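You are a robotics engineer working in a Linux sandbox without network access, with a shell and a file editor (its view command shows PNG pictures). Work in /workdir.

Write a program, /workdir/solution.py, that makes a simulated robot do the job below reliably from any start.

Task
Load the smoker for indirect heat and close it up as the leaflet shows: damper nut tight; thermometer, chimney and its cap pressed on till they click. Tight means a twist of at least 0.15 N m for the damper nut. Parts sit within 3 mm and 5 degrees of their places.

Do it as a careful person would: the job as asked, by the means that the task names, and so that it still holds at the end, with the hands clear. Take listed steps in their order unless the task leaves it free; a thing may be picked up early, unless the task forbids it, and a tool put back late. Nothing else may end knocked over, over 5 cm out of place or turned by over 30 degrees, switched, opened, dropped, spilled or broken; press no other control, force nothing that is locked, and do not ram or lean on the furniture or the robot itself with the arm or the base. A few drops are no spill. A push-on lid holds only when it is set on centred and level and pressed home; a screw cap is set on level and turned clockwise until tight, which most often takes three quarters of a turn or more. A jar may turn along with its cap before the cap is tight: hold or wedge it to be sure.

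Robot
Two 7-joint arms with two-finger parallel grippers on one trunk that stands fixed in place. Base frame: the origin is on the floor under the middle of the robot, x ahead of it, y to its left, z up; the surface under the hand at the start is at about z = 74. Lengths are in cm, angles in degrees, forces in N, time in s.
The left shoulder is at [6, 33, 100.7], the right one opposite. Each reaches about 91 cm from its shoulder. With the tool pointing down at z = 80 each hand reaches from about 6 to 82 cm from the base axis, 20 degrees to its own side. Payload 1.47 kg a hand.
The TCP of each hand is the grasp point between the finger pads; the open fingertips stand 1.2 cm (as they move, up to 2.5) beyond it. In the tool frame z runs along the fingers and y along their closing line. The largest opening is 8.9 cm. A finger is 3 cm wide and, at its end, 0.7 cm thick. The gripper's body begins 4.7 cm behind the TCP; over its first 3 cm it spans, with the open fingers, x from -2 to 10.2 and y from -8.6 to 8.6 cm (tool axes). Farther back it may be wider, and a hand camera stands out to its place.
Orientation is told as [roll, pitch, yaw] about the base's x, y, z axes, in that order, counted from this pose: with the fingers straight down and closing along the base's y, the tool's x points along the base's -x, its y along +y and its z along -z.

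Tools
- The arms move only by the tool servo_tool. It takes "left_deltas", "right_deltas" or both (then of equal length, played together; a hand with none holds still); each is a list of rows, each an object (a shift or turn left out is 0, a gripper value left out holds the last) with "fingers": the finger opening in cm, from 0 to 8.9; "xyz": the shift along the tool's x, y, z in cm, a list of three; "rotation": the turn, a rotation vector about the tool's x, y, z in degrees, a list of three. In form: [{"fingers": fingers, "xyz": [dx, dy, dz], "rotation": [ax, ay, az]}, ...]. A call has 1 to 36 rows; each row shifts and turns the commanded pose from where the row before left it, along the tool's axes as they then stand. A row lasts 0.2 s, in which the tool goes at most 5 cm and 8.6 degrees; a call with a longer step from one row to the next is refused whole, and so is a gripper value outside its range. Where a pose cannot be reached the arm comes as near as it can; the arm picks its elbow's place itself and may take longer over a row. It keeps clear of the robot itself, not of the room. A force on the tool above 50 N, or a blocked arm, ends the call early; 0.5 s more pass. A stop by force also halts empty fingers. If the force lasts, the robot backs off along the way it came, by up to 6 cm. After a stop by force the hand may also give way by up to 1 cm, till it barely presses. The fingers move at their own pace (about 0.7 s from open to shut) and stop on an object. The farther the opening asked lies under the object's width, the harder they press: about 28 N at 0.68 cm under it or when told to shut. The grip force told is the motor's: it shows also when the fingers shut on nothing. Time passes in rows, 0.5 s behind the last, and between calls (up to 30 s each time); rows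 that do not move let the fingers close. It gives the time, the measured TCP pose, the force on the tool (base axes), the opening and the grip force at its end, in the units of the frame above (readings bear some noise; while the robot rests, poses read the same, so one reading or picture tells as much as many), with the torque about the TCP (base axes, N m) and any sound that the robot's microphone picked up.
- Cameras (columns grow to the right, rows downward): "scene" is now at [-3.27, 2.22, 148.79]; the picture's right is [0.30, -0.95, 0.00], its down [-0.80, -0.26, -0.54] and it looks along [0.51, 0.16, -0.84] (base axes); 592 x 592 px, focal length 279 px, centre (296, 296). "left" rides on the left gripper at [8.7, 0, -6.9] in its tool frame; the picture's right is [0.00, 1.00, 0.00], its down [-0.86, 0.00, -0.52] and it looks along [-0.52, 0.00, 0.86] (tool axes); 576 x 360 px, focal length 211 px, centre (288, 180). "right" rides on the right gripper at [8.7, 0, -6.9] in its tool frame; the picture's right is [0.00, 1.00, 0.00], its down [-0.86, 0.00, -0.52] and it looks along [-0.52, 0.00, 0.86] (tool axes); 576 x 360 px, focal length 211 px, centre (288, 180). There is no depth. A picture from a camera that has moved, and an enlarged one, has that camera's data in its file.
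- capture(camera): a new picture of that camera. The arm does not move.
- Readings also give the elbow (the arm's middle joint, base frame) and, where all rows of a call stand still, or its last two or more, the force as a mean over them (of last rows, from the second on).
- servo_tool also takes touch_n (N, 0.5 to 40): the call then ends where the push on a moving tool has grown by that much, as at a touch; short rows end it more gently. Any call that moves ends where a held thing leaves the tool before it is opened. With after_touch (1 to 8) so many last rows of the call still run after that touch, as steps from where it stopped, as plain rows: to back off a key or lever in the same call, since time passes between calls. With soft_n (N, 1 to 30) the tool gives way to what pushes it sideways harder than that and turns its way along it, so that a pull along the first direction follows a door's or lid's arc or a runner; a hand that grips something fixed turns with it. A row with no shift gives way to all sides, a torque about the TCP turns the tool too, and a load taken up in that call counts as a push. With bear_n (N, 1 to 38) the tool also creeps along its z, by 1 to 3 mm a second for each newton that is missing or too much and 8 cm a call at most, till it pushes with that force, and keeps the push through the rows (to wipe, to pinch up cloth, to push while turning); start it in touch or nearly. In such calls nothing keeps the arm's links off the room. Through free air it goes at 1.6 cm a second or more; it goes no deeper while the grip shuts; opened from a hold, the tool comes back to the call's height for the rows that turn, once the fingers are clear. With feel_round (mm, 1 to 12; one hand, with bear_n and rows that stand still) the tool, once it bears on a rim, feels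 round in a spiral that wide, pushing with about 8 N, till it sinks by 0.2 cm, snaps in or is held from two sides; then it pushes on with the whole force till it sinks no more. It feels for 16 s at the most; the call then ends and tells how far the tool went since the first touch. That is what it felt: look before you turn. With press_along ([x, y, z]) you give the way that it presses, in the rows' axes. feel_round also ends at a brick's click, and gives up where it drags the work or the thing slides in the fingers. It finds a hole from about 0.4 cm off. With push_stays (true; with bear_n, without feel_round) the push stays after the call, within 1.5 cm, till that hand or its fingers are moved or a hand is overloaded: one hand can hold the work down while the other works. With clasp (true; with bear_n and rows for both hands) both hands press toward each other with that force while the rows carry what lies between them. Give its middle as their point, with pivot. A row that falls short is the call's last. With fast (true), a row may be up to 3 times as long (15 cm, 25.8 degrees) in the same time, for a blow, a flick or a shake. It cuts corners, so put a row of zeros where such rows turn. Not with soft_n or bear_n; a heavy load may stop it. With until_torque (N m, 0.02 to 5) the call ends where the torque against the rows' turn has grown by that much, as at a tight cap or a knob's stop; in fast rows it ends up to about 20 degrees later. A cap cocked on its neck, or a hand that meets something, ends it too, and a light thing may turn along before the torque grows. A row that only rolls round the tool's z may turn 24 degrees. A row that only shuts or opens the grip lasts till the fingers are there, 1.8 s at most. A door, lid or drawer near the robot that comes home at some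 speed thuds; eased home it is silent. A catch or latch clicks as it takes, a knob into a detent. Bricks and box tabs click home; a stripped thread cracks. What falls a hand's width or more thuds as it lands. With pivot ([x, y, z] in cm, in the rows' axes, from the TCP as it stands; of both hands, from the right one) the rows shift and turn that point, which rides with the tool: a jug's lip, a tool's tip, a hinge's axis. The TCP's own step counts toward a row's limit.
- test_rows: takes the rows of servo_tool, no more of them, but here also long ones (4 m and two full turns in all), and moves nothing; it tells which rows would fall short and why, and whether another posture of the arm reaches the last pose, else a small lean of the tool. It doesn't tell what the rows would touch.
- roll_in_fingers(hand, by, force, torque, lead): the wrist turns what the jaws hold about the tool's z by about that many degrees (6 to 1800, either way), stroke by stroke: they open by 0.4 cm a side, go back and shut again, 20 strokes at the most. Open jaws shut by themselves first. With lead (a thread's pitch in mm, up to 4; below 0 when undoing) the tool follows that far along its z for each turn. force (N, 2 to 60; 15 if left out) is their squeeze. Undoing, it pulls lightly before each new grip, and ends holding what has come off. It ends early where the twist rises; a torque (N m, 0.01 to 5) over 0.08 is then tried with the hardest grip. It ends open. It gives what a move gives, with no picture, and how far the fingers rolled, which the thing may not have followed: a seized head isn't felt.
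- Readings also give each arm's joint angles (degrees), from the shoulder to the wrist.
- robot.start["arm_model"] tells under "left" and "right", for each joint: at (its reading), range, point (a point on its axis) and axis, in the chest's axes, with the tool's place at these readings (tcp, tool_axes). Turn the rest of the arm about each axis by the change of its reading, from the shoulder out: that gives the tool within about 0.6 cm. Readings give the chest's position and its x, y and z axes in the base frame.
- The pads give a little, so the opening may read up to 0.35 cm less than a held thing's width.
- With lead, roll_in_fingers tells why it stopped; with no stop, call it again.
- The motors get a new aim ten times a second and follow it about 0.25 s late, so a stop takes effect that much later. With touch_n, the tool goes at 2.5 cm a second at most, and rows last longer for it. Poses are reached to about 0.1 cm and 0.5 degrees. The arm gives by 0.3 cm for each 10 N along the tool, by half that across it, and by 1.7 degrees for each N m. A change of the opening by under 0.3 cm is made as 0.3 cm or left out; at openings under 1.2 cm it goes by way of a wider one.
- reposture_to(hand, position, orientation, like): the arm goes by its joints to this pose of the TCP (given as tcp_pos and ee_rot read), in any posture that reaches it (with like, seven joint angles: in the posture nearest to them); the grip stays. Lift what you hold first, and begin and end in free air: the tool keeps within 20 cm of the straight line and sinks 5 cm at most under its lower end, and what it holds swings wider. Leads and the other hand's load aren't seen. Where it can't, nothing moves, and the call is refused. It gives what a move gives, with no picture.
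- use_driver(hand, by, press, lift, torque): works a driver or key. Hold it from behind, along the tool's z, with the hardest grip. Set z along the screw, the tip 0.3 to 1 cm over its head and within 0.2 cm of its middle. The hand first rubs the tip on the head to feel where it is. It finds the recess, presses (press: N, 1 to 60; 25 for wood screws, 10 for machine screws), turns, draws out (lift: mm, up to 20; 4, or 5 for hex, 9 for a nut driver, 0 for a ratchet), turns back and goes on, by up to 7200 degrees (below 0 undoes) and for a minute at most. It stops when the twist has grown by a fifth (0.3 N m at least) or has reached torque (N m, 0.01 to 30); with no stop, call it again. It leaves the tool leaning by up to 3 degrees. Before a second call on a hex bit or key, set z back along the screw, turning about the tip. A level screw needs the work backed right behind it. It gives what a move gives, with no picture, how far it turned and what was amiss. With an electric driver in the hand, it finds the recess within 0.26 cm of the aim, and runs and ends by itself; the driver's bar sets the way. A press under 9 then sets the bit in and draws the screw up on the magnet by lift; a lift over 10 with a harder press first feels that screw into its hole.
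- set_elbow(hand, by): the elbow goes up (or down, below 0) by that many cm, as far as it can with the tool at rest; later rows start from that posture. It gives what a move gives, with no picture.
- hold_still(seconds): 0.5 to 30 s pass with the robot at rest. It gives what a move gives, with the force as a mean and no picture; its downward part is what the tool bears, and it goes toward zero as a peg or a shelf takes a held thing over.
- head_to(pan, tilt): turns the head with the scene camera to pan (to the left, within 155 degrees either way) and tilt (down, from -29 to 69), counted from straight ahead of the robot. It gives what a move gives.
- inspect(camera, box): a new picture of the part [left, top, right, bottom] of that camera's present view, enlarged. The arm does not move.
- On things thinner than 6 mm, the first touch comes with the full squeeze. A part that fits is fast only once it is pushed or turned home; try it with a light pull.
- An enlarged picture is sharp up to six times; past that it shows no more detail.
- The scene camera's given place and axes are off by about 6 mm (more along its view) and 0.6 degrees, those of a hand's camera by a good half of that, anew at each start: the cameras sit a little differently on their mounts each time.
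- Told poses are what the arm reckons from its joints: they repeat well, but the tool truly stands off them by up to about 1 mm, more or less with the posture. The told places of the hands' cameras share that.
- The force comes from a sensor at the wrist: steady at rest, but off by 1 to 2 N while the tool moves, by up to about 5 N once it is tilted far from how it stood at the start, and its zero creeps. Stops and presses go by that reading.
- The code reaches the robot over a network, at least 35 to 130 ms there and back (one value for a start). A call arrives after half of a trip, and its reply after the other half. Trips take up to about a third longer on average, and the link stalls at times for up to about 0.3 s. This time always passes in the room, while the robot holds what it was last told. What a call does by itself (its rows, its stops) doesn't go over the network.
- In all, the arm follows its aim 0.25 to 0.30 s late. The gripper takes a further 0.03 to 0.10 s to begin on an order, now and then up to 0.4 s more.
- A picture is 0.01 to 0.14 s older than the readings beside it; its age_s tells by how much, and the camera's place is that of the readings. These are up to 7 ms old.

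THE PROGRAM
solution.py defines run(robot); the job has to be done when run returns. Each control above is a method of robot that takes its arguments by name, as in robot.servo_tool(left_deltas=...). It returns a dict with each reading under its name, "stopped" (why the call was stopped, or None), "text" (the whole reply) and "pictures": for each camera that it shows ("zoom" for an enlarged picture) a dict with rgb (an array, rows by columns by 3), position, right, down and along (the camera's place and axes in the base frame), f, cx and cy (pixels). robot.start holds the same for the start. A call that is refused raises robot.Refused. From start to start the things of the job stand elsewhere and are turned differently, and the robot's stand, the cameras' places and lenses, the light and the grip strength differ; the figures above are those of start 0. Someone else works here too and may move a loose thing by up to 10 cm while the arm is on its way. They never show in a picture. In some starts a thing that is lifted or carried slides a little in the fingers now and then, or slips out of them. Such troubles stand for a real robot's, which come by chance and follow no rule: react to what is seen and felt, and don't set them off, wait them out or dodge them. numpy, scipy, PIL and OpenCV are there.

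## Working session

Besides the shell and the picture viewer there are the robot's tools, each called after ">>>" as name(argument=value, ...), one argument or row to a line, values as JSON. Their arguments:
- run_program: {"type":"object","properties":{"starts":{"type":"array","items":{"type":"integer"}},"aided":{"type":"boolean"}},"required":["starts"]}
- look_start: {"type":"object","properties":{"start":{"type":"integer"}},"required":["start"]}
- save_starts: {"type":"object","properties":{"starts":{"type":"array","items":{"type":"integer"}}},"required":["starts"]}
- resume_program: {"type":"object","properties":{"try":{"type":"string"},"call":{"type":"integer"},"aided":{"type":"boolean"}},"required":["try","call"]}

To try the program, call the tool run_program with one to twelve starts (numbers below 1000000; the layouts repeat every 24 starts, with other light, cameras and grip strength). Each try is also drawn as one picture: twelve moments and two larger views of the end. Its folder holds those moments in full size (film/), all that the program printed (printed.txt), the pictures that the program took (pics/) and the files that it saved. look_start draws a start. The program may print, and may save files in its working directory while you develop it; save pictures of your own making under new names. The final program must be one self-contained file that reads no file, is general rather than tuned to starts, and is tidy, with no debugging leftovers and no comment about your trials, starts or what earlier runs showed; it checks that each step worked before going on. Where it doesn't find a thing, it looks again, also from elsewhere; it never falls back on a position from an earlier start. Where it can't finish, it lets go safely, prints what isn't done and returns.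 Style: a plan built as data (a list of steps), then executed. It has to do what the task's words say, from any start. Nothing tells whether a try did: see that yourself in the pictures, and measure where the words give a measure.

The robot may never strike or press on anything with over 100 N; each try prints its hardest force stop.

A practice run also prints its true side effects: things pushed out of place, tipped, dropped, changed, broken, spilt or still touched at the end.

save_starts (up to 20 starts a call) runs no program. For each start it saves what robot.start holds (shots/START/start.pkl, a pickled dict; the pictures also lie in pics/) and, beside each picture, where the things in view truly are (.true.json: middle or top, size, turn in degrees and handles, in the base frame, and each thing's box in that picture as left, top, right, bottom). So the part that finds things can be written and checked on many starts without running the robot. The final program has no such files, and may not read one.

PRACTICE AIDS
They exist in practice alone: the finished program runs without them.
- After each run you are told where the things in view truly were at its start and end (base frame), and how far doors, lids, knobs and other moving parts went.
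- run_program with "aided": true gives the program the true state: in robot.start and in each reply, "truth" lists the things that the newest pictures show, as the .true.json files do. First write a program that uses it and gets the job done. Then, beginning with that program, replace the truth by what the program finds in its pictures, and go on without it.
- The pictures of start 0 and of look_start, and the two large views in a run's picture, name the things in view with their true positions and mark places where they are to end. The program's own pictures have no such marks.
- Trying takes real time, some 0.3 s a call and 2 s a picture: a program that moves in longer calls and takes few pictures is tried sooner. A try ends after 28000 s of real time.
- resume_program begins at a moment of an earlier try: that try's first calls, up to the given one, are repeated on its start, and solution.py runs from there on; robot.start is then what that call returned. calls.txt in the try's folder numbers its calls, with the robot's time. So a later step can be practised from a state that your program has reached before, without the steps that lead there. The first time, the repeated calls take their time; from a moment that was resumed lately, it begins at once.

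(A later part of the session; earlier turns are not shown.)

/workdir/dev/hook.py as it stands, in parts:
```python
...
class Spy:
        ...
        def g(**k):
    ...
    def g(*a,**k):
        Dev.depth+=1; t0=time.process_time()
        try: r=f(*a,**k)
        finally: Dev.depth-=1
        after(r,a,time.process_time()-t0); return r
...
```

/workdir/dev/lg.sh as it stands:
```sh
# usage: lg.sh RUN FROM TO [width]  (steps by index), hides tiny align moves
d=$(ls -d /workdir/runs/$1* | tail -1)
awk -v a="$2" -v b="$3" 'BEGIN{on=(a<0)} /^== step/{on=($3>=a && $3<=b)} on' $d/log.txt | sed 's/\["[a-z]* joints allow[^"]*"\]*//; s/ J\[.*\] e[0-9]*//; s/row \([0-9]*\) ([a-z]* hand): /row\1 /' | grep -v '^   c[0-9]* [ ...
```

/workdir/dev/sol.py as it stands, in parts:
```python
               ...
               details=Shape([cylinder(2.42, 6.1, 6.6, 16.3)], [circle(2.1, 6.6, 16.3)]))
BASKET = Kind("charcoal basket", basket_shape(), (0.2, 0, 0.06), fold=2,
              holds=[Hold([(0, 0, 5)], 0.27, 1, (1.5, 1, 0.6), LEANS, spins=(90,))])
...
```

```bash
cd /workdir; for s in 24 26 29 33; do echo "#### $s"; grep -v '^   c[0-9]\|^  fit\|^  load\|^  choose\|^  search\|^   test\|^  freely' runs/017_start$s/log.txt | cut -c1-150 | sed 's/ degrees off its place//; s/charcoal //' | tr '\n' '|' | sed 's/|== /\n/g'; echo; done
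```

```text
#### 24
== step 0 basket call 32 t 40.4 real 79|basket: 1.2 mm and 0.3
step 1 briquette call 74 t 126.5 real 134|briquette: 1.0 mm and 1.1
step 2 briquette call 113 t 174.0 real 169|briquette: 1.7 mm and 0.4
step 3 briquette call 147 t 216.2 real 198|briquette: 0.6 mm and 1.1
step 4 briquette call 187 t 270.1 real 233|briquette: 0.5 mm and 0.3
step 5 briquette call 234 t 330.8 real 272|briquette: 3.0 mm and 0.7
step 6 briquette call 276 t 387.8 real 306|briquette: 1.1 mm and 1.0
step 7 hickory stick call 311 t 439.7 real 339|hickory stick: 0.7 mm and 0.7
step 8 hickory stick call 343 t 477.3 real 366|hickory stick: 3.4 mm and 0.9
step 9 drip pan call 374 t 515.0 real 391|drip pan: 1.0 mm and 0.4
step 10 heat baffle call 413 t 576.2 real 434|heat baffle: the heat baffle does not go down|heat baffle: no heat baffle to be seen|heat baffle: no heat baffle to be seen|heat baffle: no heat baffle to be seen
step 11 grease cup call 743 t 1008.6 real 800|grease cup: 1.1 mm and 0.0
step 12 cooking grate call 779 t 1063.5 real 844|  TRUTH moved hickory stick [50.7 17.4 81.3] -> [51.  18.  81.3] tilt 0 call 803|  TRUTH moved heat baffle [50.4 13.  84.5] -> [50.1 16.5 82.8] tilt 42 call 803|  TRUTH moved drip pan [50.5  5.8 79. ] -> [50.3  5.2 79. ] tilt 0 call 803|cooking grate: the cooking grate does not go down|  TRUTH moved hickory stick [51.  18.  81.3] -> [50.8 17.7 81.3] tilt 0 call 889|  TRUTH moved grease cup [64.7 14.2 76.2] -> [50.5 -3.2 80.4] tilt 0 call 916|cooking grate: no cooking grate to be seen|cooking grate: no cooking grate to be seen|cooking grate: no cooking grate to be seen
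step 13 brisket call 1122 t 1549.4 real 1309|  TRUTH moved drip pan [50.3  5.2 79. ] -> [49.9  5.2 79. ] tilt 0 call 1151|  TRUTH moved peppered brisket piece [50.   5.4 85.6] -> [47.8  2.9 83.5] tilt 31 call 1151|brisket: 0.0 mm and 0.0
step 14 lid call 1152 t 1598.6 real 1362|  TRUTH moved basket [50.5 20.2 79.9] -> [50.8 20.8 79.9] tilt 0 call 1156|  TRUTH moved briquette [50.7 17.6 78.7] -> [50.9 18.3 78.7] tilt 0 call 1156|  TRUTH moved briquette [55.8 17.5 78.7] -> [56.  18.1 78.7] tilt 0 call 1156|  TRUTH moved briquette [45.7 17.4 78.7] -> [45.7 18.1 78.7] tilt 0 call 1156|  TRUTH moved briquette [50.5 22.5 78.7] -> [50.8 23.1 78.7] tilt 0 call 1156|  TRUTH moved briquette [55.7 22.8 78.7] -> [56.  23.3 78.7] tilt 0 call 1156|  TRUTH moved briquette [45.5 22.5 78.7] -> [45.7 23.2 78.7] tilt 0 call 1156|  TRUTH moved hickory stick [50.8 17.7 81.3] -> [50.9 18.2 81.3] tilt 0 call 1156|  TRUTH moved hickory stick [50.6 22.5 81.3] -> [50.9 23.  81.3] tilt 0 call 1156|  TRUTH moved heat baffle [50.1 16.5 82.8] -> [50.3 17.2 82.7] tilt 46 call 1156|  TRUTH moved cooking grate [50.4 13.2 87.5] -> [54.1 16.9 89. ] tilt 19 call 1156|  TRUTH moved peppered brisket piece [47.8  2.9 83.5] -> [47.4  2.9 82.5] tilt 49 call 1156|  TRUTH moved smoker firebox [50.5 10.6 80.1] -> [50.1  9.1 80.1] tilt 0 call 1175|  TRUTH moved basket [50.8 20.8 79.9] -> [49.3 19.3 79.9] tilt 0 call 1175|  TRUTH moved briquette [50.9 18.3 78.7] -> [49.7 16.9 78.7] tilt 0 call 1175|  TRUTH moved briquette [56.  18.1 78.7] -> [54.7 17.3 78.7] tilt 0 call 1175|  TRUTH moved briquette [45.7 18.1 78.7] -> [44.2 16.3 78.7] tilt 0 call 1175|  TRUTH moved briquette [56.  23.3 78.7] -> [54.2 22.6 78.7] tilt 0 call 1175|  TRUTH moved briquette [45.7 23.2 78.7] -> [44.  21.5 78.7] tilt 0 call 1175|  TRUTH moved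 hickory stick [50.9 18.2 81.3] -> [49.7 18.  81.3] tilt 0 call 1175|  TRUTH moved hickory stick [50.9 23.  81.3] -> [49.2 21.9 81.3] tilt 0 call 1175|  TRUTH moved heat baffle [50.3 17.2 82.7] -> [49.4 14.3 80.8] tilt 56 call 1175|  TRUTH moved drip pan [49.9  5.2 79. ] -> [51.5  4.5 79. ] tilt 0 call 1175|  TRUTH moved cooking grate [54.1 16.9 89. ] -> [48.7  6.3 89.2] tilt 104 call 1175|  TRUTH moved peppered brisket piece [47.4  2.9 82.5] -> [50.5  2.9 79.3] tilt 0 call 1175|lid: the left arm did not get there: stopped in row 17 (left hand): the force on the tool passed its limit at 50 N (the readings are from after the st|  TRUTH moved briquette [49.7 16.9 78.7] -> [49.6 16.4 78.7] tilt 0 call 1176|  TRUTH moved briquette [54.7 17.3 78.7] -> [54.7 16.9 78.7] tilt 0 call 1176|  TRUTH moved hickory stick [49.2 21.9 81.3] -> [49.2 22.3 81.3] tilt 0 call 1176|  TRUTH moved hickory stick [49.2 22.3 81.3] -> [48.8 23.4 81.3] tilt 0 call 1177|  TRUTH moved smoker lid [49.3 24.2 97.6] -> [49.6 24.7 97.1] tilt 59 call 1177|  TRUTH moved smoker lid [49.6 24.7 97.1] -> [54.7 35.2 84.9] tilt 28 call 1178|  TRUTH moved briquette [50.8 23.1 78.7] -> [49.1 22.  78.7] tilt 0 call 1181|Traceback (most recent call last):|  File "solution.py", line 1875, in run|    try: globals().get('experiment',_run)(robot)|         ~~~~~~~~~~~~~~~~~~~~~~~~~~~~~~~~^^^^^^^|  File "solution.py", line 1882, in experiment|    for s in PLAN[:16]: job.carry_out(s)|                        ~~~~~~~~~~~~~^^^|  File "solution.py", line 1860, in carry|    return _carry(s,step)|  File "solution.py", line 1643, in carry_out|    return self.attempt(step)|           ~~~~~~~~~~~~^^^^^^|  File "solution.py", line 1621, in attempt|    base = next(thing for thing in self.things if thing.kind is step.onto)|StopIteration|END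 calls 1187 t 1640.5 real 1439|
#### 26
== step 0 basket call 32 t 39.0 real 76|basket: 2.1 mm and 0.2
step 1 briquette call 67 t 111.4 real 123|briquette: 0.2 mm and 0.3
step 2 briquette call 97 t 146.1 real 150|briquette: 0.4 mm and 0.1
step 3 briquette call 134 t 189.5 real 181|briquette: 1.0 mm and 1.7
step 4 briquette call 167 t 229.2 real 209|briquette: 0.9 mm and 1.6
step 5 briquette call 205 t 271.6 real 237|briquette: 0.6 mm and 0.3
step 6 briquette call 241 t 311.0 real 265|briquette: 2.3 mm and 0.3
step 7 hickory stick call 272 t 346.3 real 288|hickory stick: 0.9 mm and 0.4
step 8 hickory stick call 306 t 382.6 real 313|hickory stick: 1.0 mm and 0.0
step 9 drip pan call 347 t 431.7 real 346|drip pan: 2.9 mm and 0.5
step 10 heat baffle call 387 t 492.9 real 385|heat baffle: 3.5 mm and 0.0
step 11 grease cup call 428 t 543.3 real 425|grease cup: 1.7 mm and 0.0
step 12 cooking grate call 456 t 580.2 real 452|cooking grate: 4.8 mm and 0.0
step 13 brisket call 540 t 666.8 real 534|brisket: 0.7 mm and 1.2
step 14 lid call 569 t 699.2 real 560|lid: the lid does not go down|Traceback (most recent call last):|  File "solution.py", line 1875, in run|    try: globals().get('experiment',_run)(robot)|         ~~~~~~~~~~~~~~~~~~~~~~~~~~~~~~~~^^^^^^^|  File "solution.py", line 1882, in experiment|    for s in PLAN[:16]: job.carry_out(s)|                        ~~~~~~~~~~~~~^^^|  File "solution.py", line 1860, in carry|    return _carry(s,step)|  File "solution.py", line 1643, in carry_out|    return self.attempt(step)|           ~~~~~~~~~~~~^^^^^^|  File "solution.py", line 1621, in attempt|    base = next(thing for thing in self.things if thing.kind is step.onto)|StopIteration|END calls 677 t 815.3 real 683|
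#### 29
== step 0 basket call 32 t 41.2 real 81|basket: 0.5 mm and 0.2
step 1 briquette call 62 t 114.8 real 127|briquette: 0.2 mm and 1.1
step 2 briquette call 95 t 156.6 real 158|briquette: the briquette left the fingers|briquette: 1.0 mm and 0.7
step 3 briquette call 155 t 234.4 real 210|briquette: the briquette left the fingers|briquette: 1.8 mm and 3.9
step 4 briquette call 224 t 321.6 real 265|briquette: no way to grip the briquette|briquette: no way to grip the briquette|briquette: no way to grip the briquette|briquette: no way to grip the briquette
step 5 briquette call 224 t 321.6 real 271|briquette: 2.4 mm and 1.7
step 6 briquette call 264 t 384.7 real 308|briquette: the briquette left the fingers|briquette: 1.2 mm and 0.1
step 7 hickory stick call 367 t 526.2 real 399|hickory stick: 1.2 mm and 0.4
step 8 hickory stick call 404 t 580.0 real 432|hickory stick: 2.7 mm and 0.0
step 9 drip pan call 433 t 616.3 real 459|drip pan: 4.1 mm and 0.9
step 10 heat baffle call 471 t 674.2 real 500|heat baffle: 3.4 mm and 0.2
step 11 grease cup call 513 t 730.4 real 551|grease cup: 2.9 mm and 0.0
step 12 cooking grate call 550 t 786.3 real 593|  TRUTH moved grease cup [68.6 38.7 76.2] -> [50.5 -3.3 80.4] tilt 0 call 557|cooking grate: the cooking grate does not go down|cooking grate: no cooking grate to be seen|cooking grate: no cooking grate to be seen|cooking grate: no cooking grate to be seen
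step 13 brisket call 875 t 1250.6 real 1002|brisket: the brisket does not go down|brisket: no brisket to be seen|brisket: no brisket to be seen|brisket: no brisket to be seen
step 14 lid call 1201 t 1717.8 real 1471|lid: the left arm did not get there: it fell short|  TRUTH moved smoker lid [ 47.3  18.3 100.4] -> [ 47.1  17.6 101.4] tilt 61 call 1225|  TRUTH moved smoker lid [ 47.1  17.6 101.4] -> [48.8 39.9 86.8] tilt 31 call 1226|  TRUTH moved smoker lid [48.8 39.9 86.8] -> [49.  40.4 85. ] tilt 29 call 1227|lid: no lid to be seen|lid: no lid to be seen|lid: no lid to be seen
step 15 vent damper call 1455 t 2155.2 real 2025|Traceback (most recent call last):|  File "solution.py", line 1875, in run|    try: globals().get('experiment',_run)(robot)|         ~~~~~~~~~~~~~~~~~~~~~~~~~~~~~~~~^^^^^^^|  File "solution.py", line 1882, in experiment|    for s in PLAN[:16]: job.carry_out(s)|                        ~~~~~~~~~~~~~^^^|  File "solution.py", line 1860, in carry|    return _carry(s,step)|  File "solution.py", line 1643, in carry_out|    return self.attempt(step)|           ~~~~~~~~~~~~^^^^^^|  File "solution.py", line 1621, in attempt|    base = next(thing for thing in self.things if thing.kind is step.onto)|StopIteration|END calls 1455 t 2155.2 real 2025|
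#### 33
== step 0 basket call 32 t 41.8 real 77|basket: 2.4 mm and 0.4
step 1 briquette call 69 t 118.5 real 127|  TRUTH moved briquette [35.2 22.  75.4] -> [33.8 19.3 75.4] tilt 0 call 78|briquette: the briquette is not where it was|briquette: 0.1 mm and 0.0
step 2 briquette call 120 t 189.2 real 182|briquette: 1.5 mm and 0.4
step 3 briquette call 153 t 232.4 real 212|briquette: 0.8 mm and 1.8
step 4 briquette call 183 t 270.1 real 237|briquette: 1.2 mm and 0.8
step 5 briquette call 215 t 309.9 real 265|briquette: 0.4 mm and 0.6
step 6 briquette call 246 t 351.0 real 292|briquette: the briquette does not go down|briquette: no way to grip the briquette|briquette: no way to grip the briquette|briquette: no way to grip the briquette
step 7 hickory stick call 396 t 535.5 real 424|hickory stick: the hickory stick does not go down|hickory stick: the hickory stick does not go down|hickory stick: no way to grip the hickory stick|hickory stick: no way to grip the hickory stick
step 8 hickory stick call 607 t 776.7 real 625|hickory stick: no way to grip the hickory stick|hickory stick: no way to grip the hickory stick|hickory stick: no way to grip the hickory stick|hickory stick: no way to grip the hickory stick
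step 9 drip pan call 607 t 776.7 real 628|  TRUTH moved hickory stick [56.2 17.6 83.7] -> [56.3 18.  83.7] tilt 0 call 660|drip pan: 4.9 mm and 0.0
step 10 heat baffle call 664 t 862.8 real 695|heat baffle: the heat baffle does not go down|heat baffle: no heat baffle to be seen|heat baffle: no heat baffle to be seen|heat baffle: no heat baffle to be seen
step 11 grease cup call 1009 t 1318.5 real 1072|grease cup: 4.0 mm and 0.0
step 12 cooking grate call 1056 t 1416.0 real 1160|  TRUTH moved briquette [ 51.3 -16.2  75.9] -> [ 51.3 -16.1  76.9] tilt 0 call 1077|  TRUTH moved briquette [ 51.3 -16.1  76.9] -> [ 51.2 -16.   79.9] tilt 0 call 1078|  TRUTH moved briquette [ 51.2 -16.   79.9] -> [51.6 18.2 90.8] tilt 1 call 1081|  TRUTH moved briquette [51.6 18.2 90.8] -> [52.  18.8 90.7] tilt 1 call 1083|  TRUTH moved briquette [52.  18.8 90.7] -> [52.  18.8 88.7] tilt 1 call 1084|  TRUTH moved briquette [52.  18.8 88.7] -> [52.  18.5 86.8] tilt 2 call 1087|  TRUTH moved briquette [52.  18.5 86.8] -> [51.8 18.6 87.5] tilt 1 call 1093|  TRUTH moved briquette [51.8 18.6 87.5] -> [51.7 18.5 87.9] tilt 1 call 1097|  TRUTH moved briquette [51.7 18.5 87.9] -> [52.2 18.5 87.9] tilt 1 call 1099|  TRUTH moved briquette [52.2 18.5 87.9] -> [52.3 18.5 87. ] tilt 2 call 1100|  TRUTH moved briquette [52.3 18.5 87. ] -> [52.3 18.5 87.6] tilt 2 call 1101|  TRUTH moved briquette [52.3 18.5 87.6] -> [51.7 18.5 87.6] tilt 2 call 1103|  TRUTH moved briquette [51.7 18.5 87.6] -> [51.6 18.5 88. ] tilt 1 call 1107|  TRUTH moved briquette [51.6 18.5 88. ] -> [52.  18.3 88. ] tilt 1 call 1109|  TRUTH moved briquette [52.  18.3 88. ] -> [52.  18.4 86.7] tilt 3 call 1110|  TRUTH moved hickory stick [56.3 18.  83.7] -> [56.2 18.4 83.7] tilt 0 call 1110|  TRUTH moved briquette [52.  18.4 86.7] -> [52.  18.5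 87.1] tilt 3 call 1111|  TRUTH moved briquette [52.  18.5 87.1] -> [51.9 18.5 86.7] tilt 3 call 1116|  TRUTH moved briquette [51.9 18.5 86.7] -> [51.9 18.5 87.2] tilt 3 call 1117|  TRUTH moved briquette [51.9 18.5 87.2] -> [51.9 18.2 87. ] tilt 1 call 1119|  TRUTH moved briquette [51.9 18.2 87. ] -> [51.9 18.2 87.4] tilt 2 call 1123|  TRUTH moved briquette [51.9 18.2 87.4] -> [52.1 18.7 87.9] tilt 1 call 1131|  TRUTH moved briquette [52.1 18.7 87.9] -> [52.2 18.8 87.4] tilt 1 call 1133|  TRUTH moved briquette [52.2 18.8 87.4] -> [52.2 18.8 87.9] tilt 1 call 1134|  TRUTH moved briquette [52.2 18.8 87.9] -> [51.8 18.8 87.9] tilt 1 call 1136|  TRUTH moved briquette [51.8 18.8 87.9] -> [51.8 18.8 87.5] tilt 1 call 1139|  TRUTH moved briquette [51.8 18.8 87.5] -> [51.8 18.8 88. ] tilt 1 call 1140|  TRUTH moved briquette [51.8 18.8 88. ] -> [52.4 18.4 88. ] tilt 1 call 1142|  TRUTH moved briquette [52.4 18.4 88. ] -> [52.4 18.5 87.1] tilt 2 call 1145|  TRUTH moved briquette [52.4 18.5 87.1] -> [52.3 18.5 87.6] tilt 1 call 1146|  TRUTH moved briquette [52.3 18.5 87.6] -> [51.6 18.4 87.6] tilt 1 call 1148|  TRUTH moved briquette [51.6 18.4 87.6] -> [51.6 18.5 88. ] tilt 1 call 1152|cooking grate: the cooking grate does not go down|  TRUTH moved briquette [51.6 18.5 88. ] -> [51.9 18.5 87.1] tilt 3 call 1154|cooking grate: no cooking grate to be seen|cooking grate: no cooking grate to be seen|cooking grate: no cooking grate to be seen
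step 13 brisket call 1384 t 1898.0 real 1702|  TRUTH moved briquette [51.9 18.5 87.1] -> [52.  18.4 87.5] tilt 6 call 1429|  TRUTH moved briquette [52.  18.4 87.5] -> [51.9 18.5 87.1] tilt 3 call 1430|  TRUTH moved briquette [51.9 18.5 87.1] -> [52.  18.4 87.5] tilt 6 call 1435|  TRUTH moved briquette [52.  18.4 87.5] -> [51.9 18.4 87.1] tilt 3 call 1436|  TRUTH moved briquette [51.9 18.4 87.1] -> [52.  18.4 87.5] tilt 6 call 1441|  TRUTH moved briquette [52.  18.4 87.5] -> [51.9 18.5 87.1] tilt 3 call 1442|brisket: the brisket does not go down|  TRUTH moved briquette [51.9 18.5 87.1] -> [52.1 18.3 87.5] tilt 6 call 1477|brisket: no brisket to be seen|brisket: no brisket to be seen|brisket: no brisket to be seen
step 14 lid call 1707 t 2399.7 real 2290|  TRUTH moved briquette [52.1 18.3 87.5] -> [52.2 15.6 87.2] tilt 4 call 1729|lid: the left arm did not get there: stopped in row 14 (left hand): the force on the tool passed its limit at 50 N (the readings are from after the st|  TRUTH moved smoker lid [54.7 29.6 95. ] -> [54.2 36.7 86. ] tilt 28 call 1731|  TRUTH moved cooking grate [55.3 13.1 86.9] -> [55.5 12.7 87. ] tilt 6 call 1732|  TRUTH moved peppered brisket piece [55.4  5.9 87.4] -> [55.6  5.6 87.3] tilt 6 call 1732|  TRUTH moved smoker lid [54.2 36.7 86. ] -> [54.3 38.5 85.4] tilt 31 call 1732|lid: no lid to be seen|lid: no lid to be seen|lid: no lid to be seen
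step 15 vent damper call 1959 t 2860.5 real 2777|Traceback (most recent call last):|  File "solution.py", line 1875, in run|    try: globals().get('experiment',_run)(robot)|         ~~~~~~~~~~~~~~~~~~~~~~~~~~~~~~~~^^^^^^^|  File "solution.py", line 1882, in experiment|    for s in PLAN[:16]: job.carry_out(s)|                        ~~~~~~~~~~~~~^^^|  File "solution.py", line 1860, in carry|    return _carry(s,step)|  File "solution.py", line 1643, in carry_out|    return self.attempt(step)|           ~~~~~~~~~~~~^^^^^^|  File "solution.py", line 1621, in attempt|    base = next(thing for thing in self.things if thing.kind is step.onto)|StopIteration|END calls 1959 t 2860.5 real 2777|
```

View /workdir/runs/017_start24/film.png

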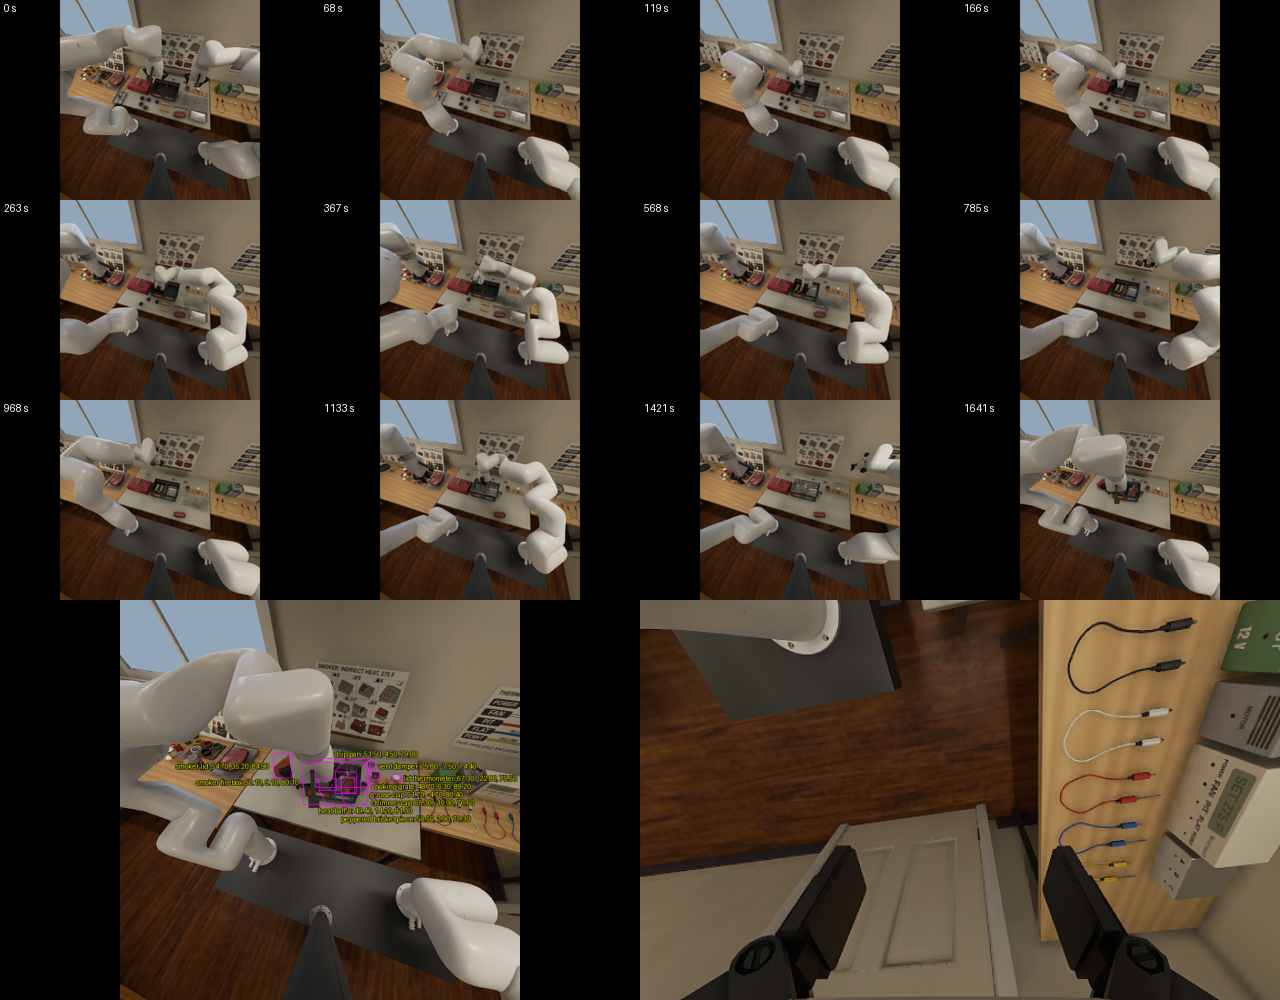

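```bash
cd /workdir; sh dev/lg.sh 017_start24 10 10 200 | head -64 | cut -c1-190
```

```text
== step 10 heat baffle call 413 t 576.2 real 434
  choose 0.3s heat baffle [36.21 -7.24 77.2 ] yaw 4 tilt 0 sup 0.69 right cost 0.76 open 2.1 drop 0.00 tilts 0/0 tip[0.  0.  4.4] to [50.51 13.03 77.  ]
   c417 581s r 16  p[36.17,-7.3,87.89] r[-0.1,0.1,-86.3] F[-0.6,-0.1,0.3] T[0.02,-0.08,0.0] w2.08 g0.0  
  fit v87 heat baffle sup 0.74 at[36.2  -7.08 77.2 ] yaw 3.6 tilt 0.0 d[-0.01  0.16 -0.  ] r[-0.   0.  -0.1] | truth d[ 0.    0.22 -0.  ] yaw 4.0 tilt 0
   c422 587s r 12 {'touch_n': 4} p[36.11,-7.16,83.44] r[-0.1,0.0,-86.4] F[-0.6,-0.1,0.6] T[0.01,-0.1,0.01] w2.08 g0.0  
  fit v88 heat baffle sup 0.77 at[36.2  -7.03 77.2 ] yaw 3.6 tilt 0.0 d[-0.    0.05 -0.  ] r[ 0.  -0.  -0.1] | truth d[ 0.    0.27 -0.  ] yaw 4.0 tilt 0
   c427 593s r 7 {'touch_n': 4} p[36.18,-7.03,80.94] r[0.0,-0.4,-86.4] F[-0.8,-0.5,0.7] T[0.09,-0.11,0.01] w2.08 g0.1  
   c431 597s r 2  p[36.27,-7.1,80.83] r[0.0,-0.3,-86.4] F[-1.0,-0.1,0.4] T[0.01,-0.06,-0.01] w0.28 g25.4  
  fit v89 heat baffle sup 0.73 at[36.27 -7.02 77.13] yaw 3.7 tilt 1.6 d[-0.01 -0.01 -0.08] r[-1.2  0.   0. ] | truth d[-0.03  0.28 -0.07] yaw 4.0 tilt 0
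   c433 598s r 3  p[36.2,-7.02,81.86] r[0.1,-0.3,-86.3] F[-0.3,-0.1,-1.7] T[0.02,-0.05,0.01] w0.28 g25.1  
   c434 600s r 3  p[36.26,-7.06,84.94] r[0.1,-0.2,-86.4] F[-1.0,0.4,-1.7] T[-0.04,-0.14,0.0] w0.28 g25.0  
  load v90 heat baffle at[0.11 0.   3.63] seen d[-0.   -0.   -0.01] r[-0.3  0.   0.1]   | true[-0.22  0.02  3.62] tilt 0 (est 0)
   c437 604s r 18  p[50.35,13.01,93.88] r[0.1,0.2,179.9] F[-0.7,0.1,-1.6] T[0.0,-0.11,0.01] w0.28 g25.3  
  load v91 heat baffle at[0.11 0.   3.63] seen d[-0.02 -0.02 -0.08] r[ 0.1  0.4 -0.1]   | true[-0.17  0.02  3.58] tilt 1 (est 0)
  fit v91 firebox sup 0.71 at[50.48 10.71 81.4 ] yaw -90.0 tilt 0.0 d[-0.03  0.02 -0.  ] r[-0. -0.  0.] | truth d[-0.02  0.11  0.05] yaw -90.0 tilt 0
   c439 606s r 2  p[50.35,13.01,93.93] r[0.1,0.2,180.0] F[-0.6,0.2,-1.8] T[-0.02,-0.09,0.0] w0.28 g25.7  
   c440 608s r 7 {'touch_n': 3} p[50.4,13.12,91.17] r[0.1,0.3,179.9] F[-0.6,-0.1,-1.6] T[0.01,-0.09,-0.01] w0.28 g25.0  
  load v92 heat baffle at[ 0.1  -0.01  3.45] seen d[-0.01 -0.01 -0.18] r[-0.   0.8 -0.1]  SLID | true[-0.21  0.01  3.57] tilt 1 (est 1)
  fit v92 firebox sup 0.75 at[50.48 10.7  81.4 ] yaw -90.0 tilt 0.0 d[ 0.   -0.01 -0.  ] r[ 0. -0.  0.] | truth d[-0.02  0.1   0.05] yaw -90.0 tilt 0
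   c442 609s r 2  p[50.39,13.06,91.18] r[-0.3,-1.2,-180.0] F[-0.6,0.2,-1.6] T[-0.02,-0.08,0.0] w0.28 g25.4  
   c443 611s r 36 {'touch_n': 3} p[50.4,13.07,90.49] r[-0.2,-1.3,-180.0] F[-0.7,0.1,-1.2] T[0.02,-0.04,0.0] w0.28 g25.4 row7 TOUCH 
   c444 612s r 2  p[50.41,13.04,90.98] r[-0.3,-1.2,-180.0] F[-0.8,0.2,-1.5] T[-0.02,-0.13,0.01] w0.28 g25.6  
  load v93 heat baffle at[ 0.1  -0.01  3.45] seen d[ 0.01  0.   -0.06] r[0.  0.8 0. ]   | true[-0.22  0.06  3.57] tilt 1 (est 0)
   c446 613s r 2  p[50.52,13.1,90.97] r[-0.3,-1.2,-180.0] F[-0.4,0.1,-1.7] T[0.0,-0.07,0.0] w0.28 g25.5  
   c447 614s r 2  p[50.58,12.99,91.0] r[-0.3,-1.2,-180.0] F[-0.8,0.3,-1.5] T[-0.04,-0.12,-0.01] w0.28 g25.8  
   c448 616s r 36 {'touch_n': 3} p[50.56,13.0,90.48] r[-0.2,-1.3,-179.9] F[-0.6,0.2,-0.7] T[-0.07,-0.03,0.03] w0.28 g24.9 row6 TOUCH 
   c449 617s r 2  p[50.55,13.01,90.92] r[-0.3,-1.2,-180.0] F[-0.6,0.2,-1.9] T[-0.01,-0.1,0.01] w0.28 g25.3  
  load v94 heat baffle at[ 0.1  -0.01  3.45] seen d[ 0.02 -0.   -0.06] r[0.  0.8 0.1]   | true[-0.19  0.02  3.62] tilt 1 (est 0)
   c451 618s r 2  p[50.32,13.04,90.97] r[-0.3,-1.2,-180.0] F[-0.4,0.4,-1.5] T[-0.05,-0.06,0.02] w0.28 g25.4  
   c452 619s r 2  p[50.35,13.01,90.91] r[-0.3,-1.2,-180.0] F[-0.6,0.1,-1.5] T[0.0,-0.09,0.02] w0.28 g25.6  
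   c453 620s r 2  p[50.25,13.0,90.94] r[-0.3,-1.2,-180.0] F[-0.5,0.3,-1.5] T[-0.03,-0.07,0.01] w0.28 g25.0  
   c454 622s r 36 {'touch_n': 3} p[50.26,13.01,90.48] r[-0.2,-1.4,-180.0] F[-1.0,0.3,-0.7] T[-0.04,-0.04,0.01] w0.28 g24.7 row5 TOUCH 
   c455 623s r 2  p[50.27,13.0,90.91] r[-0.3,-1.2,-180.0] F[-0.8,0.1,-1.7] T[0.0,-0.12,0.0] w0.28 g25.5  
  load v95 heat baffle at[ 0.1  -0.01  3.45] seen d[ 0.    0.   -0.05] r[0.  0.7 0.1]   | true[-0.21  0.01  3.61] tilt 1 (est 0)
   c457 624s r 2  p[50.68,13.04,90.99] r[-0.3,-1.2,-180.0] F[-0.8,0.6,-1.6] T[-0.08,-0.13,0.0] w0.28 g25.5  
   c458 625s r 2  p[50.71,13.04,90.87] r[-0.3,-1.2,-180.0] F[-1.0,0.4,-1.6] T[-0.06,-0.16,0.0] w0.28 g25.7  
   c459 627s r 36 {'touch_n': 3} p[50.72,13.04,90.5] r[-0.2,-1.2,-180.0] F[-0.5,-0.1,-1.1] T[0.02,-0.08,0.01] w0.28 g25.1 row4 TOUCH 
   c460 628s r 2  p[50.69,13.04,91.02] r[-0.3,-1.2,-180.0] F[-0.6,-0.1,-1.8] T[0.02,-0.09,0.0] w0.28 g25.0  
  load v96 heat baffle at[ 0.1  -0.01  3.45] seen d[-0.01 -0.   -0.06] r[0.  0.6 0. ]   | true[-0.2   0.05  3.58] tilt 1 (est 0)
   c462 629s r 2  p[50.18,12.97,91.01] r[-0.3,-1.2,-180.0] F[-0.7,0.3,-1.5] T[-0.04,-0.12,0.01] w0.28 g25.4  
   c463 630s r 2  p[50.15,13.07,90.99] r[-0.3,-1.2,-180.0] F[-0.8,0.2,-1.5] T[-0.01,-0.13,0.02] w0.28 g25.3  
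   c464 631s r 2  p[50.15,13.06,91.0] r[-0.3,-1.2,-180.0] F[-0.7,0.5,-1.7] T[-0.07,-0.11,0.02] w0.28 g25.0  
   c465 633s r 36 {'touch_n': 3} p[50.16,13.0,90.48] r[0.2,-1.1,-180.0] F[-0.6,0.5,-1.0] T[-0.06,-0.01,0.02] w0.28 g25.2 row6 TOUCH 
   c466 634s r 2  p[50.16,13.03,90.94] r[0.2,-1.0,-180.0] F[-0.6,0.6,-1.6] T[-0.07,-0.09,0.01] w0.28 g25.8  
  load v97 heat baffle at[ 0.1  -0.01  3.45] seen d[-0.01 -0.    0.  ] r[0.  0.2 0.1]   | true[-0.21  0.01  3.64] tilt 1 (est 0)
   c468 635s r 2  p[50.37,12.87,90.95] r[0.2,-1.0,-180.0] F[-0.8,0.4,-1.2] T[-0.05,-0.13,0.01] w0.28 g25.4  
   c469 636s r 2  p[50.53,12.78,91.0] r[0.2,-1.0,180.0] F[-0.8,0.3,-1.4] T[-0.04,-0.12,0.0] w0.28 g24.7  
   c470 637s r 2  p[50.39,12.85,90.93] r[0.2,-1.0,-180.0] F[-0.6,0.4,-1.8] T[-0.04,-0.09,0.0] w0.28 g25.6  
   c471 639s r 36 {'touch_n': 3} p[50.35,12.84,90.51] r[0.2,-1.1,-180.0] F[-0.9,0.3,-0.8] T[-0.05,-0.03,0.01] w0.28 g25.4 row5 TOUCH 
   c472 640s r 2  p[50.35,12.82,90.96] r[0.2,-1.0,-180.0] F[-0.8,0.5,-1.8] T[-0.07,-0.13,0.0] w0.28 g25.3  
  load v98 heat baffle at[ 0.08 -0.02  3.62] seen d[-0.02 -0.01  0.17] r[ 0.  -1.3 -0.1]  SLID | true[-0.19  0.01  3.66] tilt 1 (est 1)
   c474 641s r 2  p[50.33,13.23,91.02] r[-0.3,0.4,-180.0] F[-0.6,0.2,-1.6] T[-0.02,-0.09,-0.01] w0.28 g25.0  
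   c475 642s r 2  p[50.41,13.29,90.93] r[-0.3,0.4,-180.0] F[-0.9,0.4,-1.3] T[-0.04,-0.14,0.0] w0.28 g25.5  
   c476 643s r 2  p[50.35,13.16,90.97] r[-0.3,0.4,-180.0] F[-0.4,0.3,-1.8] T[-0.03,-0.06,0.01] w0.28 g25.1  
   c477 645s r 36 {'touch_n': 3} p[50.35,13.15,90.66] r[-0.3,0.3,-180.0] F[-1.0,0.3,-1.1] T[-0.04,-0.1,0.01] w0.28 g25.1 row5 TOUCH 
   c478 646s r 2  p[50.37,13.16,91.13] r[-0.3,0.4,-180.0] F[-0.8,0.3,-2.0] T[-0.04,-0.12,0.0] w0.28 g24.9  
  load v99 heat baffle at[ 0.08 -0.01  3.46] seen d[ 0.    0.01 -0.16] r[-0.   1.1  0.1]  SLID | true[-0.18  0.06  3.64] tilt 0 (est 1)
   c480 647s r 2  p[50.57,12.79,91.17] r[0.0,-0.5,-180.0] F[-0.8,0.4,-1.8] T[-0.04,-0.1,0.0] w0.28 g25.2  
   c481 648s r 2  p[50.63,12.76,91.1] r[0.0,-0.5,-180.0] F[-1.0,0.1,-1.9] T[0.0,-0.14,0.0] w0.28 g25.1  
   c482 650s r 36 {'touch_n': 3} p[50.62,12.78,90.54] r[0.0,-0.6,-180.0] F[-0.9,0.4,-1.2] T[-0.05,-0.08,0.01] w0.28 g25.6 row7 TOUCH 
   c483 651s r 2  p[50.6,12.79,90.96] r[0.0,-0.5,-180.0] F[-0.8,0.3,-2.1] T[-0.03,-0.11,0.0] w0.28 g25.8  
  load v100 heat baffle at[ 0.08 -0.01  3.46] seen d[-0.   -0.01  0.15] r[ 0.1 -1.3 -0.1]   | true[-0.15  0.08  3.65] tilt 1 (est 0)
   c485 652s r 2  p[50.32,12.77,91.02] r[0.0,-0.5,-180.0] F[-0.7,0.2,-1.4] T[-0.03,-0.1,0.01] w0.28 g25.1  
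   c486 653s r 2  p[50.22,12.74,90.94] r[0.0,-0.5,-180.0] F[-1.1,0.5,-1.8] T[-0.05,-0.16,0.0] w0.28 g25.5  
```

```bash
cd /workdir; cat > dev/lg.sh <<'E'
# usage: lg.sh RUN FROM TO [width]  (steps by index), hides tiny align moves
d=$(ls -d /workdir/runs/$1* | tail -1)
awk -v a="$2" -v b="$3" 'BEGIN{on=(a<0)} /^== step/{on=($3>=a && $3<=b)} on' $d/log.txt | sed 's/\["[a-z]* joints allow[^"]*"\]*//; s/ J\[.*\] e[0-9]*//; s/row \([0-9]*\) ([a-z]* hand): /row\1 /' | grep -v '^   c[0-9]* [0-9]*s [lr] 2  p.*g[0-9.]* *$' | sed "s/ T\[[^]]*\]//; s/{'touch_n': \([0-9.]*\)}/t\1/; s/^   c\([0-9]*\) [0-9]*s/c\1/; s/  */ /g; s/\[ /[/g; s/ \]/]/g; s/-0\.0\([],]\)/0\1/g" | cut -c1-${4:-170}
E
sh dev/lg.sh 017_start26 14 14 | head -42
```

```text
== step 14 lid call 569 t 699.2 real 560
 choose 0.2s lid [57.92 49.71 79.2] yaw -91 tilt 0 sup 0.76 left cost 0.01 open 3.6 drop 0.00 tilts 0/0 tip[0. 0. 8.1] to [57.25 18.85 85.5]
c573 l 19 p[57.87,49.67,91.64] r[0.0,-0.1,179.4] F[-0.6,0.0,0.8] w3.64 g0.0 
 fit v125 lid sup 0.78 at[58. 49.74 79.2] yaw -90.5 tilt 0.0 d[0.07 0.02 -0.] r[-0. -0. 0.1] | truth d[0.1 -0.06 0.] yaw -91.0 tilt 0
c578 l 12 t4 p[57.9,49.74,87.05] r[0.0,0.0,179.4] F[-0.4,-0.1,0.4] w3.64 g0.1 
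 fit v126 lid sup 0.79 at[57.96 49.71 79.2] yaw -90.6 tilt 0.0 d[-0.04 -0.03 -0.] r[-0. -0. -0.1] | truth d[0.06 -0.09 0.] yaw -91.0 tilt 0
c583 l 7 t4 p[57.95,49.68,84.51] r[0.0,-0.1,179.4] F[-0.5,0.5,0.7] w3.64 g0.0 
 fit v127 lid sup 0.82 at[57.96 49.72 79.22] yaw -90.4 tilt 0.0 d[-0.03 -0.01 0.02] r[-0.2 -0.3 -0.1] | truth d[0.06 -0.08 0.02] yaw -90.0 tilt 0
c589 l 3 p[57.99,49.71,85.69] r[0.0,-0.1,179.7] F[-0.7,0.0,-5.2] w1.8 g27.8 
c590 l 3 p[57.93,49.73,88.65] r[0.0,-0.1,179.7] F[-0.9,-0.1,-5.8] w1.8 g27.7 
 load v128 lid at[0.03 0. 5.5] seen d[0. -0. -0.01] r[0.1 0.1 -0.1] | true[-0.06 0. 5.54] tilt 0 (est 0)
c593 l 19 p[53.27,19.06,101.31] r[0.0,0.1,177.0] F[-0.7,0.3,-5.5] w1.8 g28.2 
 load v129 lid at[0.03 0. 5.5] seen d[0.01 -0.01 -0.01] r[0. -0.2 -0.1] | true[-0.09 -0.06 5.49] tilt 0 (est 0)
 fit v129 firebox sup 0.67 at[57.65 16.46 81.4] yaw -92.6 tilt 0.0 d[0.52 -0.06 0.] r[-0. -0. 0.2] | truth d[0.55 -0.04 0.05] yaw -93.0 tilt 0
c595 l 4 p[57.73,18.87,101.12] r[0.0,0.1,177.0] F[-0.3,-0.1,-5.7] w1.8 g27.7 
c597 l 10 t3 p[57.63,18.75,97.62] r[-0.1,0.0,177.5] F[-0.5,0.1,-5.6] w1.8 g27.7 
c600 l 11 t3 p[57.74,18.77,96.95] r[0.1,0.4,177.5] F[-1.3,0.6,-3.7] w1.8 g27.2 row7 TOUCH 
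 load v130 lid at[0.03 0. 5.5] seen d[0. -0. -0.01] r[0.2 -0.1 -0.1] | true[-0.05 -0.04 5.53] tilt 0 (est 0)
c606 l 10 t3 p[57.93,18.82,96.95] r[0.0,0.2,177.5] F[-0.8,0.0,-3.8] w1.8 g27.5 row5 TOUCH 
 load v131 lid at[0.03 0. 5.5] seen d[0.01 0. -0.] r[0.1 0. -0.1] | true[-0.01 -0.01 5.51] tilt 0 (est 0)
c612 l 10 t3 p[57.61,18.84,96.94] r[0.1,0.1,177.5] F[-0.9,0.1,-4.2] w1.8 g28.2 row5 TOUCH 
 load v132 lid at[0.03 0. 5.5] seen d[0.01 -0. -0.] r[0.1 0.1 -0.2] | true[-0. -0.04 5.5] tilt 0 (est 0)
c616 l 10 t3 p[58.04,18.8,96.94] r[0.1,0.1,177.5] F[-0.3,0.3,-4.9] w1.8 g27.8 row5 TOUCH 
 load v133 lid at[0.03 0. 5.5] seen d[0.02 0. -0.] r[0.1 0.1 -0.1] | true[0.01 0.01 5.56] tilt 0 (est 0)
c620 l 10 t3 p[57.47,18.81,96.89] r[0.0,0.3,177.5] F[-0.7,0.5,-3.8] w1.8 g28.0 row7 TOUCH 
 load v134 lid at[0.03 0. 5.5] seen d[0.03 -0. -0.] r[0.1 0.4 -0.2] | true[0.01 -0.09 5.5] tilt 1 (est 0)
c626 l 10 t3 p[57.73,18.64,96.91] r[0.0,0.2,177.4] F[-0.6,1.2,-4.8] w1.8 g27.9 row5 TOUCH 
 load v135 lid at[0.03 0. 5.5] seen d[0.03 -0. -0.] r[0.1 0.3 -0.1] | true[-0.08 -0.04 5.49] tilt 1 (est 0)
c632 l 10 t3 p[57.83,18.94,96.89] r[0.0,0.4,177.4] F[-0.5,0.4,-4.7] w1.8 g27.4 row6 TOUCH 
 load v136 lid at[0.03 0. 5.5] seen d[0.04 0. -0.] r[0. 0.4 -0.1] | true[-0.05 -0.03 5.51] tilt 0 (est 0)
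c637 l 9 t3 p[57.93,18.55,96.97] r[-0.1,-0.1,177.2] F[-0.1,0.5,-5.0] w1.8 g27.8 row5 TOUCH 
 load v137 lid at[0.03 0. 5.5] seen d[0.04 -0. -0.] r[-0. 0.4 -0.1] | true[-0.01 -0.05 5.53] tilt 0 (est 0)
c643 l 10 t3 p[57.48,18.59,96.96] r[-0.1,-0.1,177.3] F[-1.0,1.0,-5.2] w1.8 g28.2 row5 TOUCH 
 load v138 lid at[0.03 0. 5.5] seen d[0.04 0. -0.] r[0. 0.4 -0.1] | true[-0.06 0.01 5.51] tilt 1 (est 0)
c647 l 11 t3 p[58.02,19.03,96.92] r[0.0,0.0,177.3] F[-1.4,0.4,-3.8] w1.8 g27.8 row6 TOUCH 
 load v139 lid at[0.03 0. 5.5] seen d[0.04 -0. -0.] r[0. 0.5 -0.1] | true[-0.06 -0.02 5.51] tilt 1 (est 0)
c651 l 10 t3 p[57.53,19.0,96.85] r[0.0,0.3,177.3] F[-1.1,0.2,-3.9] w1.8 g27.9 row7 TOUCH 
 load v140 lid at[0.03 0. 5.5] seen d[0.05 -0. 0.] r[0.1 0.7 -0.2] | true[0.03 -0.01 5.54] tilt 1 (est 0)
c655 l 10 t3 p[58.19,18.73,96.83] r[0.0,0.4,177.3] F[-0.2,0.0,-4.4] w1.8 g27.9 row7 TOUCH 
 load v141 lid at[0.03 0. 5.5] seen d[0.05 -0. 0.] r[0.1 0.7 -0.1] | true[0.03 -0.04 5.49] tilt 1 (est 0)
c661 l 9 t3 p[57.29,18.78,96.64] r[0.0,0.1,177.2] F[-0.8,0.4,-5.4] w1.8 g28.1 row7 TOUCH 
 load v142 lid at[0.03 0. 5.5] seen d[0.06 -0. 0.01] r[0.1 0.8 -0.1] | true[-0.04 0.01 5.56] tilt 1 (est 0)
```

```bash
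cd /workdir; sh dev/lg.sh 017_start29 12 12 | head -40
```

```text
== step 12 cooking grate call 550 t 786.3 real 593
c552 l 29 p[25.94,51.94,110.19] r[-0.1,0.0,99.7] F[-0.4,0.1,0.3] w4.35 g0.1 
 choose 0.2s cooking grate [49.62 -22.02 75.9] yaw 88 tilt 0 sup 0.60 right cost 0.23 open 2.3 drop 0.00 tilts 0/0 tip[0. 0. 2.17] to [50.52 13.06 83.8]
c556 r 22 p[49.61,-22.03,85.66] r[0.1,-0.1,177.8] F[0.2,0.1,0.3] w2.29 g0.0 
 TRUTH moved grease cup [68.6 38.7 76.2] -> [50.5 -3.3 80.4] tilt 0 call 557
 fit v123 cooking grate sup 0.67 at[49.3 -21.78 75.9] yaw 87.5 tilt 0.0 d[-0.32 0.24 -0.] r[0. 0. -0.2] | truth d[-0.2 0.22 0.] yaw -92.0 tilt 0
c559 r 12 t4 p[49.32,-21.8,81.24] r[-0.1,0.2,177.3] F[0.4,0.0,0.1] w2.29 g0.1 
 fit v124 cooking grate sup 0.65 at[49.53 -21.82 75.9] yaw 87.4 tilt 0.0 d[0.22 -0.04 -0.] r[0. -0. -0.1] | truth d[0.03 0.18 0.] yaw -92.0 tilt 0
c564 r 7 t4 p[49.54,-21.76,78.74] r[0.1,-0.3,177.3] F[0.2,0.1,0.1] w2.29 g0.1 
 fit v125 cooking grate sup 0.64 at[49.51 -21.78 75.77] yaw 87.2 tilt 0.0 d[-0.02 -0.04 -0.14] r[0.3 -0.4 0.] | truth d[0.01 0.02 -0.13] yaw -93.0 tilt 0
c570 r 3 p[49.55,-21.76,79.63] r[0.1,-0.3,177.3] F[0.1,0.1,-3.0] w0.55 g27.1 
c571 r 3 p[49.52,-21.76,82.68] r[0.1,-0.3,177.3] F[0.2,0.0,-2.9] w0.55 g27.4 
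 load v126 cooking grate at[0.21 -0.05 2.5] seen d[0.19 -0.05 -0.23] r[-0.3 -0.3 0.] SLID | true[0.02 0.08 2.7] tilt 0 (est 1)
c574 r 20 p[50.19,12.97,93.18] r[-0.2,0.7,-179.7] F[0.1,0.1,-2.9] w0.55 g27.9 
 load v127 cooking grate at[0.21 -0.05 2.5] seen d[0.01 0.01 -0.06] r[0.1 -0.5 0.1] | true[0.01 0.02 2.72] tilt 1 (est 0)
 fit v127 firebox sup 0.61 at[50.47 10.81 81.4] yaw -90.1 tilt 0.0 d[-0.05 0.08 -0.] r[-0. 0. -0.2] | truth d[-0.03 0.21 0.05] yaw -90.0 tilt 0
c577 r 5 t3 p[50.27,13.09,91.3] r[-0.2,0.3,179.9] F[0.0,0.1,-2.7] w0.55 g27.1 
 load v128 cooking grate at[0.21 -0.05 2.5] seen d[0. 0.01 -0.07] r[0.1 -0.4 0.1] | true[0.02 0.04 2.71] tilt 1 (est 0)
 fit v128 firebox sup 0.64 at[50.49 10.7 81.4] yaw -90.1 tilt 0.0 d[0.02 -0.11 -0.] r[-0. -0. -0.] | truth d[-0.01 0.1 0.05] yaw -90.0 tilt 0
c582 r 22 t3 p[50.32,12.97,90.08] r[-0.1,0.3,179.9] F[0.2,0.1,-2.9] w0.55 g27.1 row11 TOUCH 
 load v129 cooking grate at[0.37 -0.06 2.4] seen d[0.15 -0.01 -0.1] r[-0.2 -1.2 -0.] SLID | true[-0.09 0.04 2.76] tilt 1 (est 1)
c586 r 18 t3 p[50.24,12.94,90.0] r[-0.5,1.2,179.9] F[0.2,-0.1,-3.1] w0.55 g27.4 row7 TOUCH 
 load v130 cooking grate at[0.37 -0.06 2.4] seen d[-0.02 0. -0.07] r[-0.5 -0.8 0.] | true[-0.08 0.09 2.69] tilt 1 (est 0)
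c590 r 18 t3 p[49.98,12.93,90.38] r[-0.6,1.7,179.9] F[0.5,-0.3,-2.8] w0.55 g27.6 row3 TOUCH 
 load v131 cooking grate at[0.49 -0.04 2.41] seen d[0.12 0.03 0.01] r[-0.5 -1.5 0.] SLID | true[-0.09 0.03 2.72] tilt 1 (est 1)
c596 r 20 t3 p[50.2,12.93,90.04] r[-1.0,2.8,179.9] F[0.2,0.0,-2.6] w0.55 g26.8 row8 TOUCH 
 load v132 cooking grate at[0.49 -0.04 2.41] seen d[0.04 -0. -0.02] r[-0.3 -0.6 -0.1] | true[-0.13 0.06 2.72] tilt 0 (est 0)
c602 r 19 t3 p[49.81,12.89,90.42] r[-1.4,3.2,179.7] F[0.8,0.2,-2.7] w0.55 g27.5 row5 TOUCH 
 load v133 cooking grate at[0.47 -0.05 2.3] seen d[-0.02 -0.01 -0.11] r[-1.2 -2.4 0.2] SLID | true[-0.15 0.1 2.64] tilt 3 (est 2)
c607 r 21 t3 p[49.89,12.72,90.04] r[-2.0,5.4,179.9] F[1.0,0.4,-2.0] w0.55 g27.7 row8 TOUCH 
 load v134 cooking grate at[0.89 -0.01 2.42] seen d[0.42 0.04 0.12] r[-0.3 -0.8 -0.2] SLID | true[-0.12 0.13 2.69] tilt 0 (est 1)
c613 r 20 t3 p[49.74,13.02,90.52] r[-2.8,7.2,179.4] F[1.0,0.2,-2.6] w0.55 g27.8 row4 TOUCH 
 load v135 cooking grate at[1.26 -0.04 2.42] seen d[0.36 -0.03 -0.] r[-0.8 -2.3 -0.2] SLID | true[-0.14 0.07 2.62] tilt 1 (est 2)
c619 r 21 t3 p[49.08,12.64,90.76] r[-3.2,8.5,179.4] F[1.0,0.2,-2.5] w0.55 g27.0 row3 TOUCH 
 load v136 cooking grate at[1.26 -0.04 2.42] seen d[0.03 0.05 0.08] r[-0.2 -0.7 -0.2] | true[-0.16 0.09 2.59] tilt 0 (est 0)
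c625 r 23 t3 p[48.67,12.62,90.59] r[-3.2,8.4,179.4] F[1.0,0.6,-2.1] w0.55 g27.1 row7 TOUCH 
 load v137 cooking grate at[1.26 -0.04 2.42] seen d[0.1 0.06 0.09] r[-0. -0.8 -0.1] | true[-0.25 0.16 2.6] tilt 0 (est 0)
c629 r 22 t3 p[49.1,13.07,90.74] r[-3.2,8.5,179.4] F[0.6,0.0,-2.9] w0.55 g26.9 row4 TOUCH 
 load v138 cooking grate at[1.26 -0.04 2.42] seen d[0.03 0.05 0.09] r[-0.2 -0.9 -0.1] | true[-0.19 0.16 2.57] tilt 0 (est 0)
c633 r 23 t3 p[48.74,13.11,90.56] r[-3.2,8.4,179.4] F[1.1,-0.1,-1.9] w0.55 g27.0 row7 TOUCH 
```

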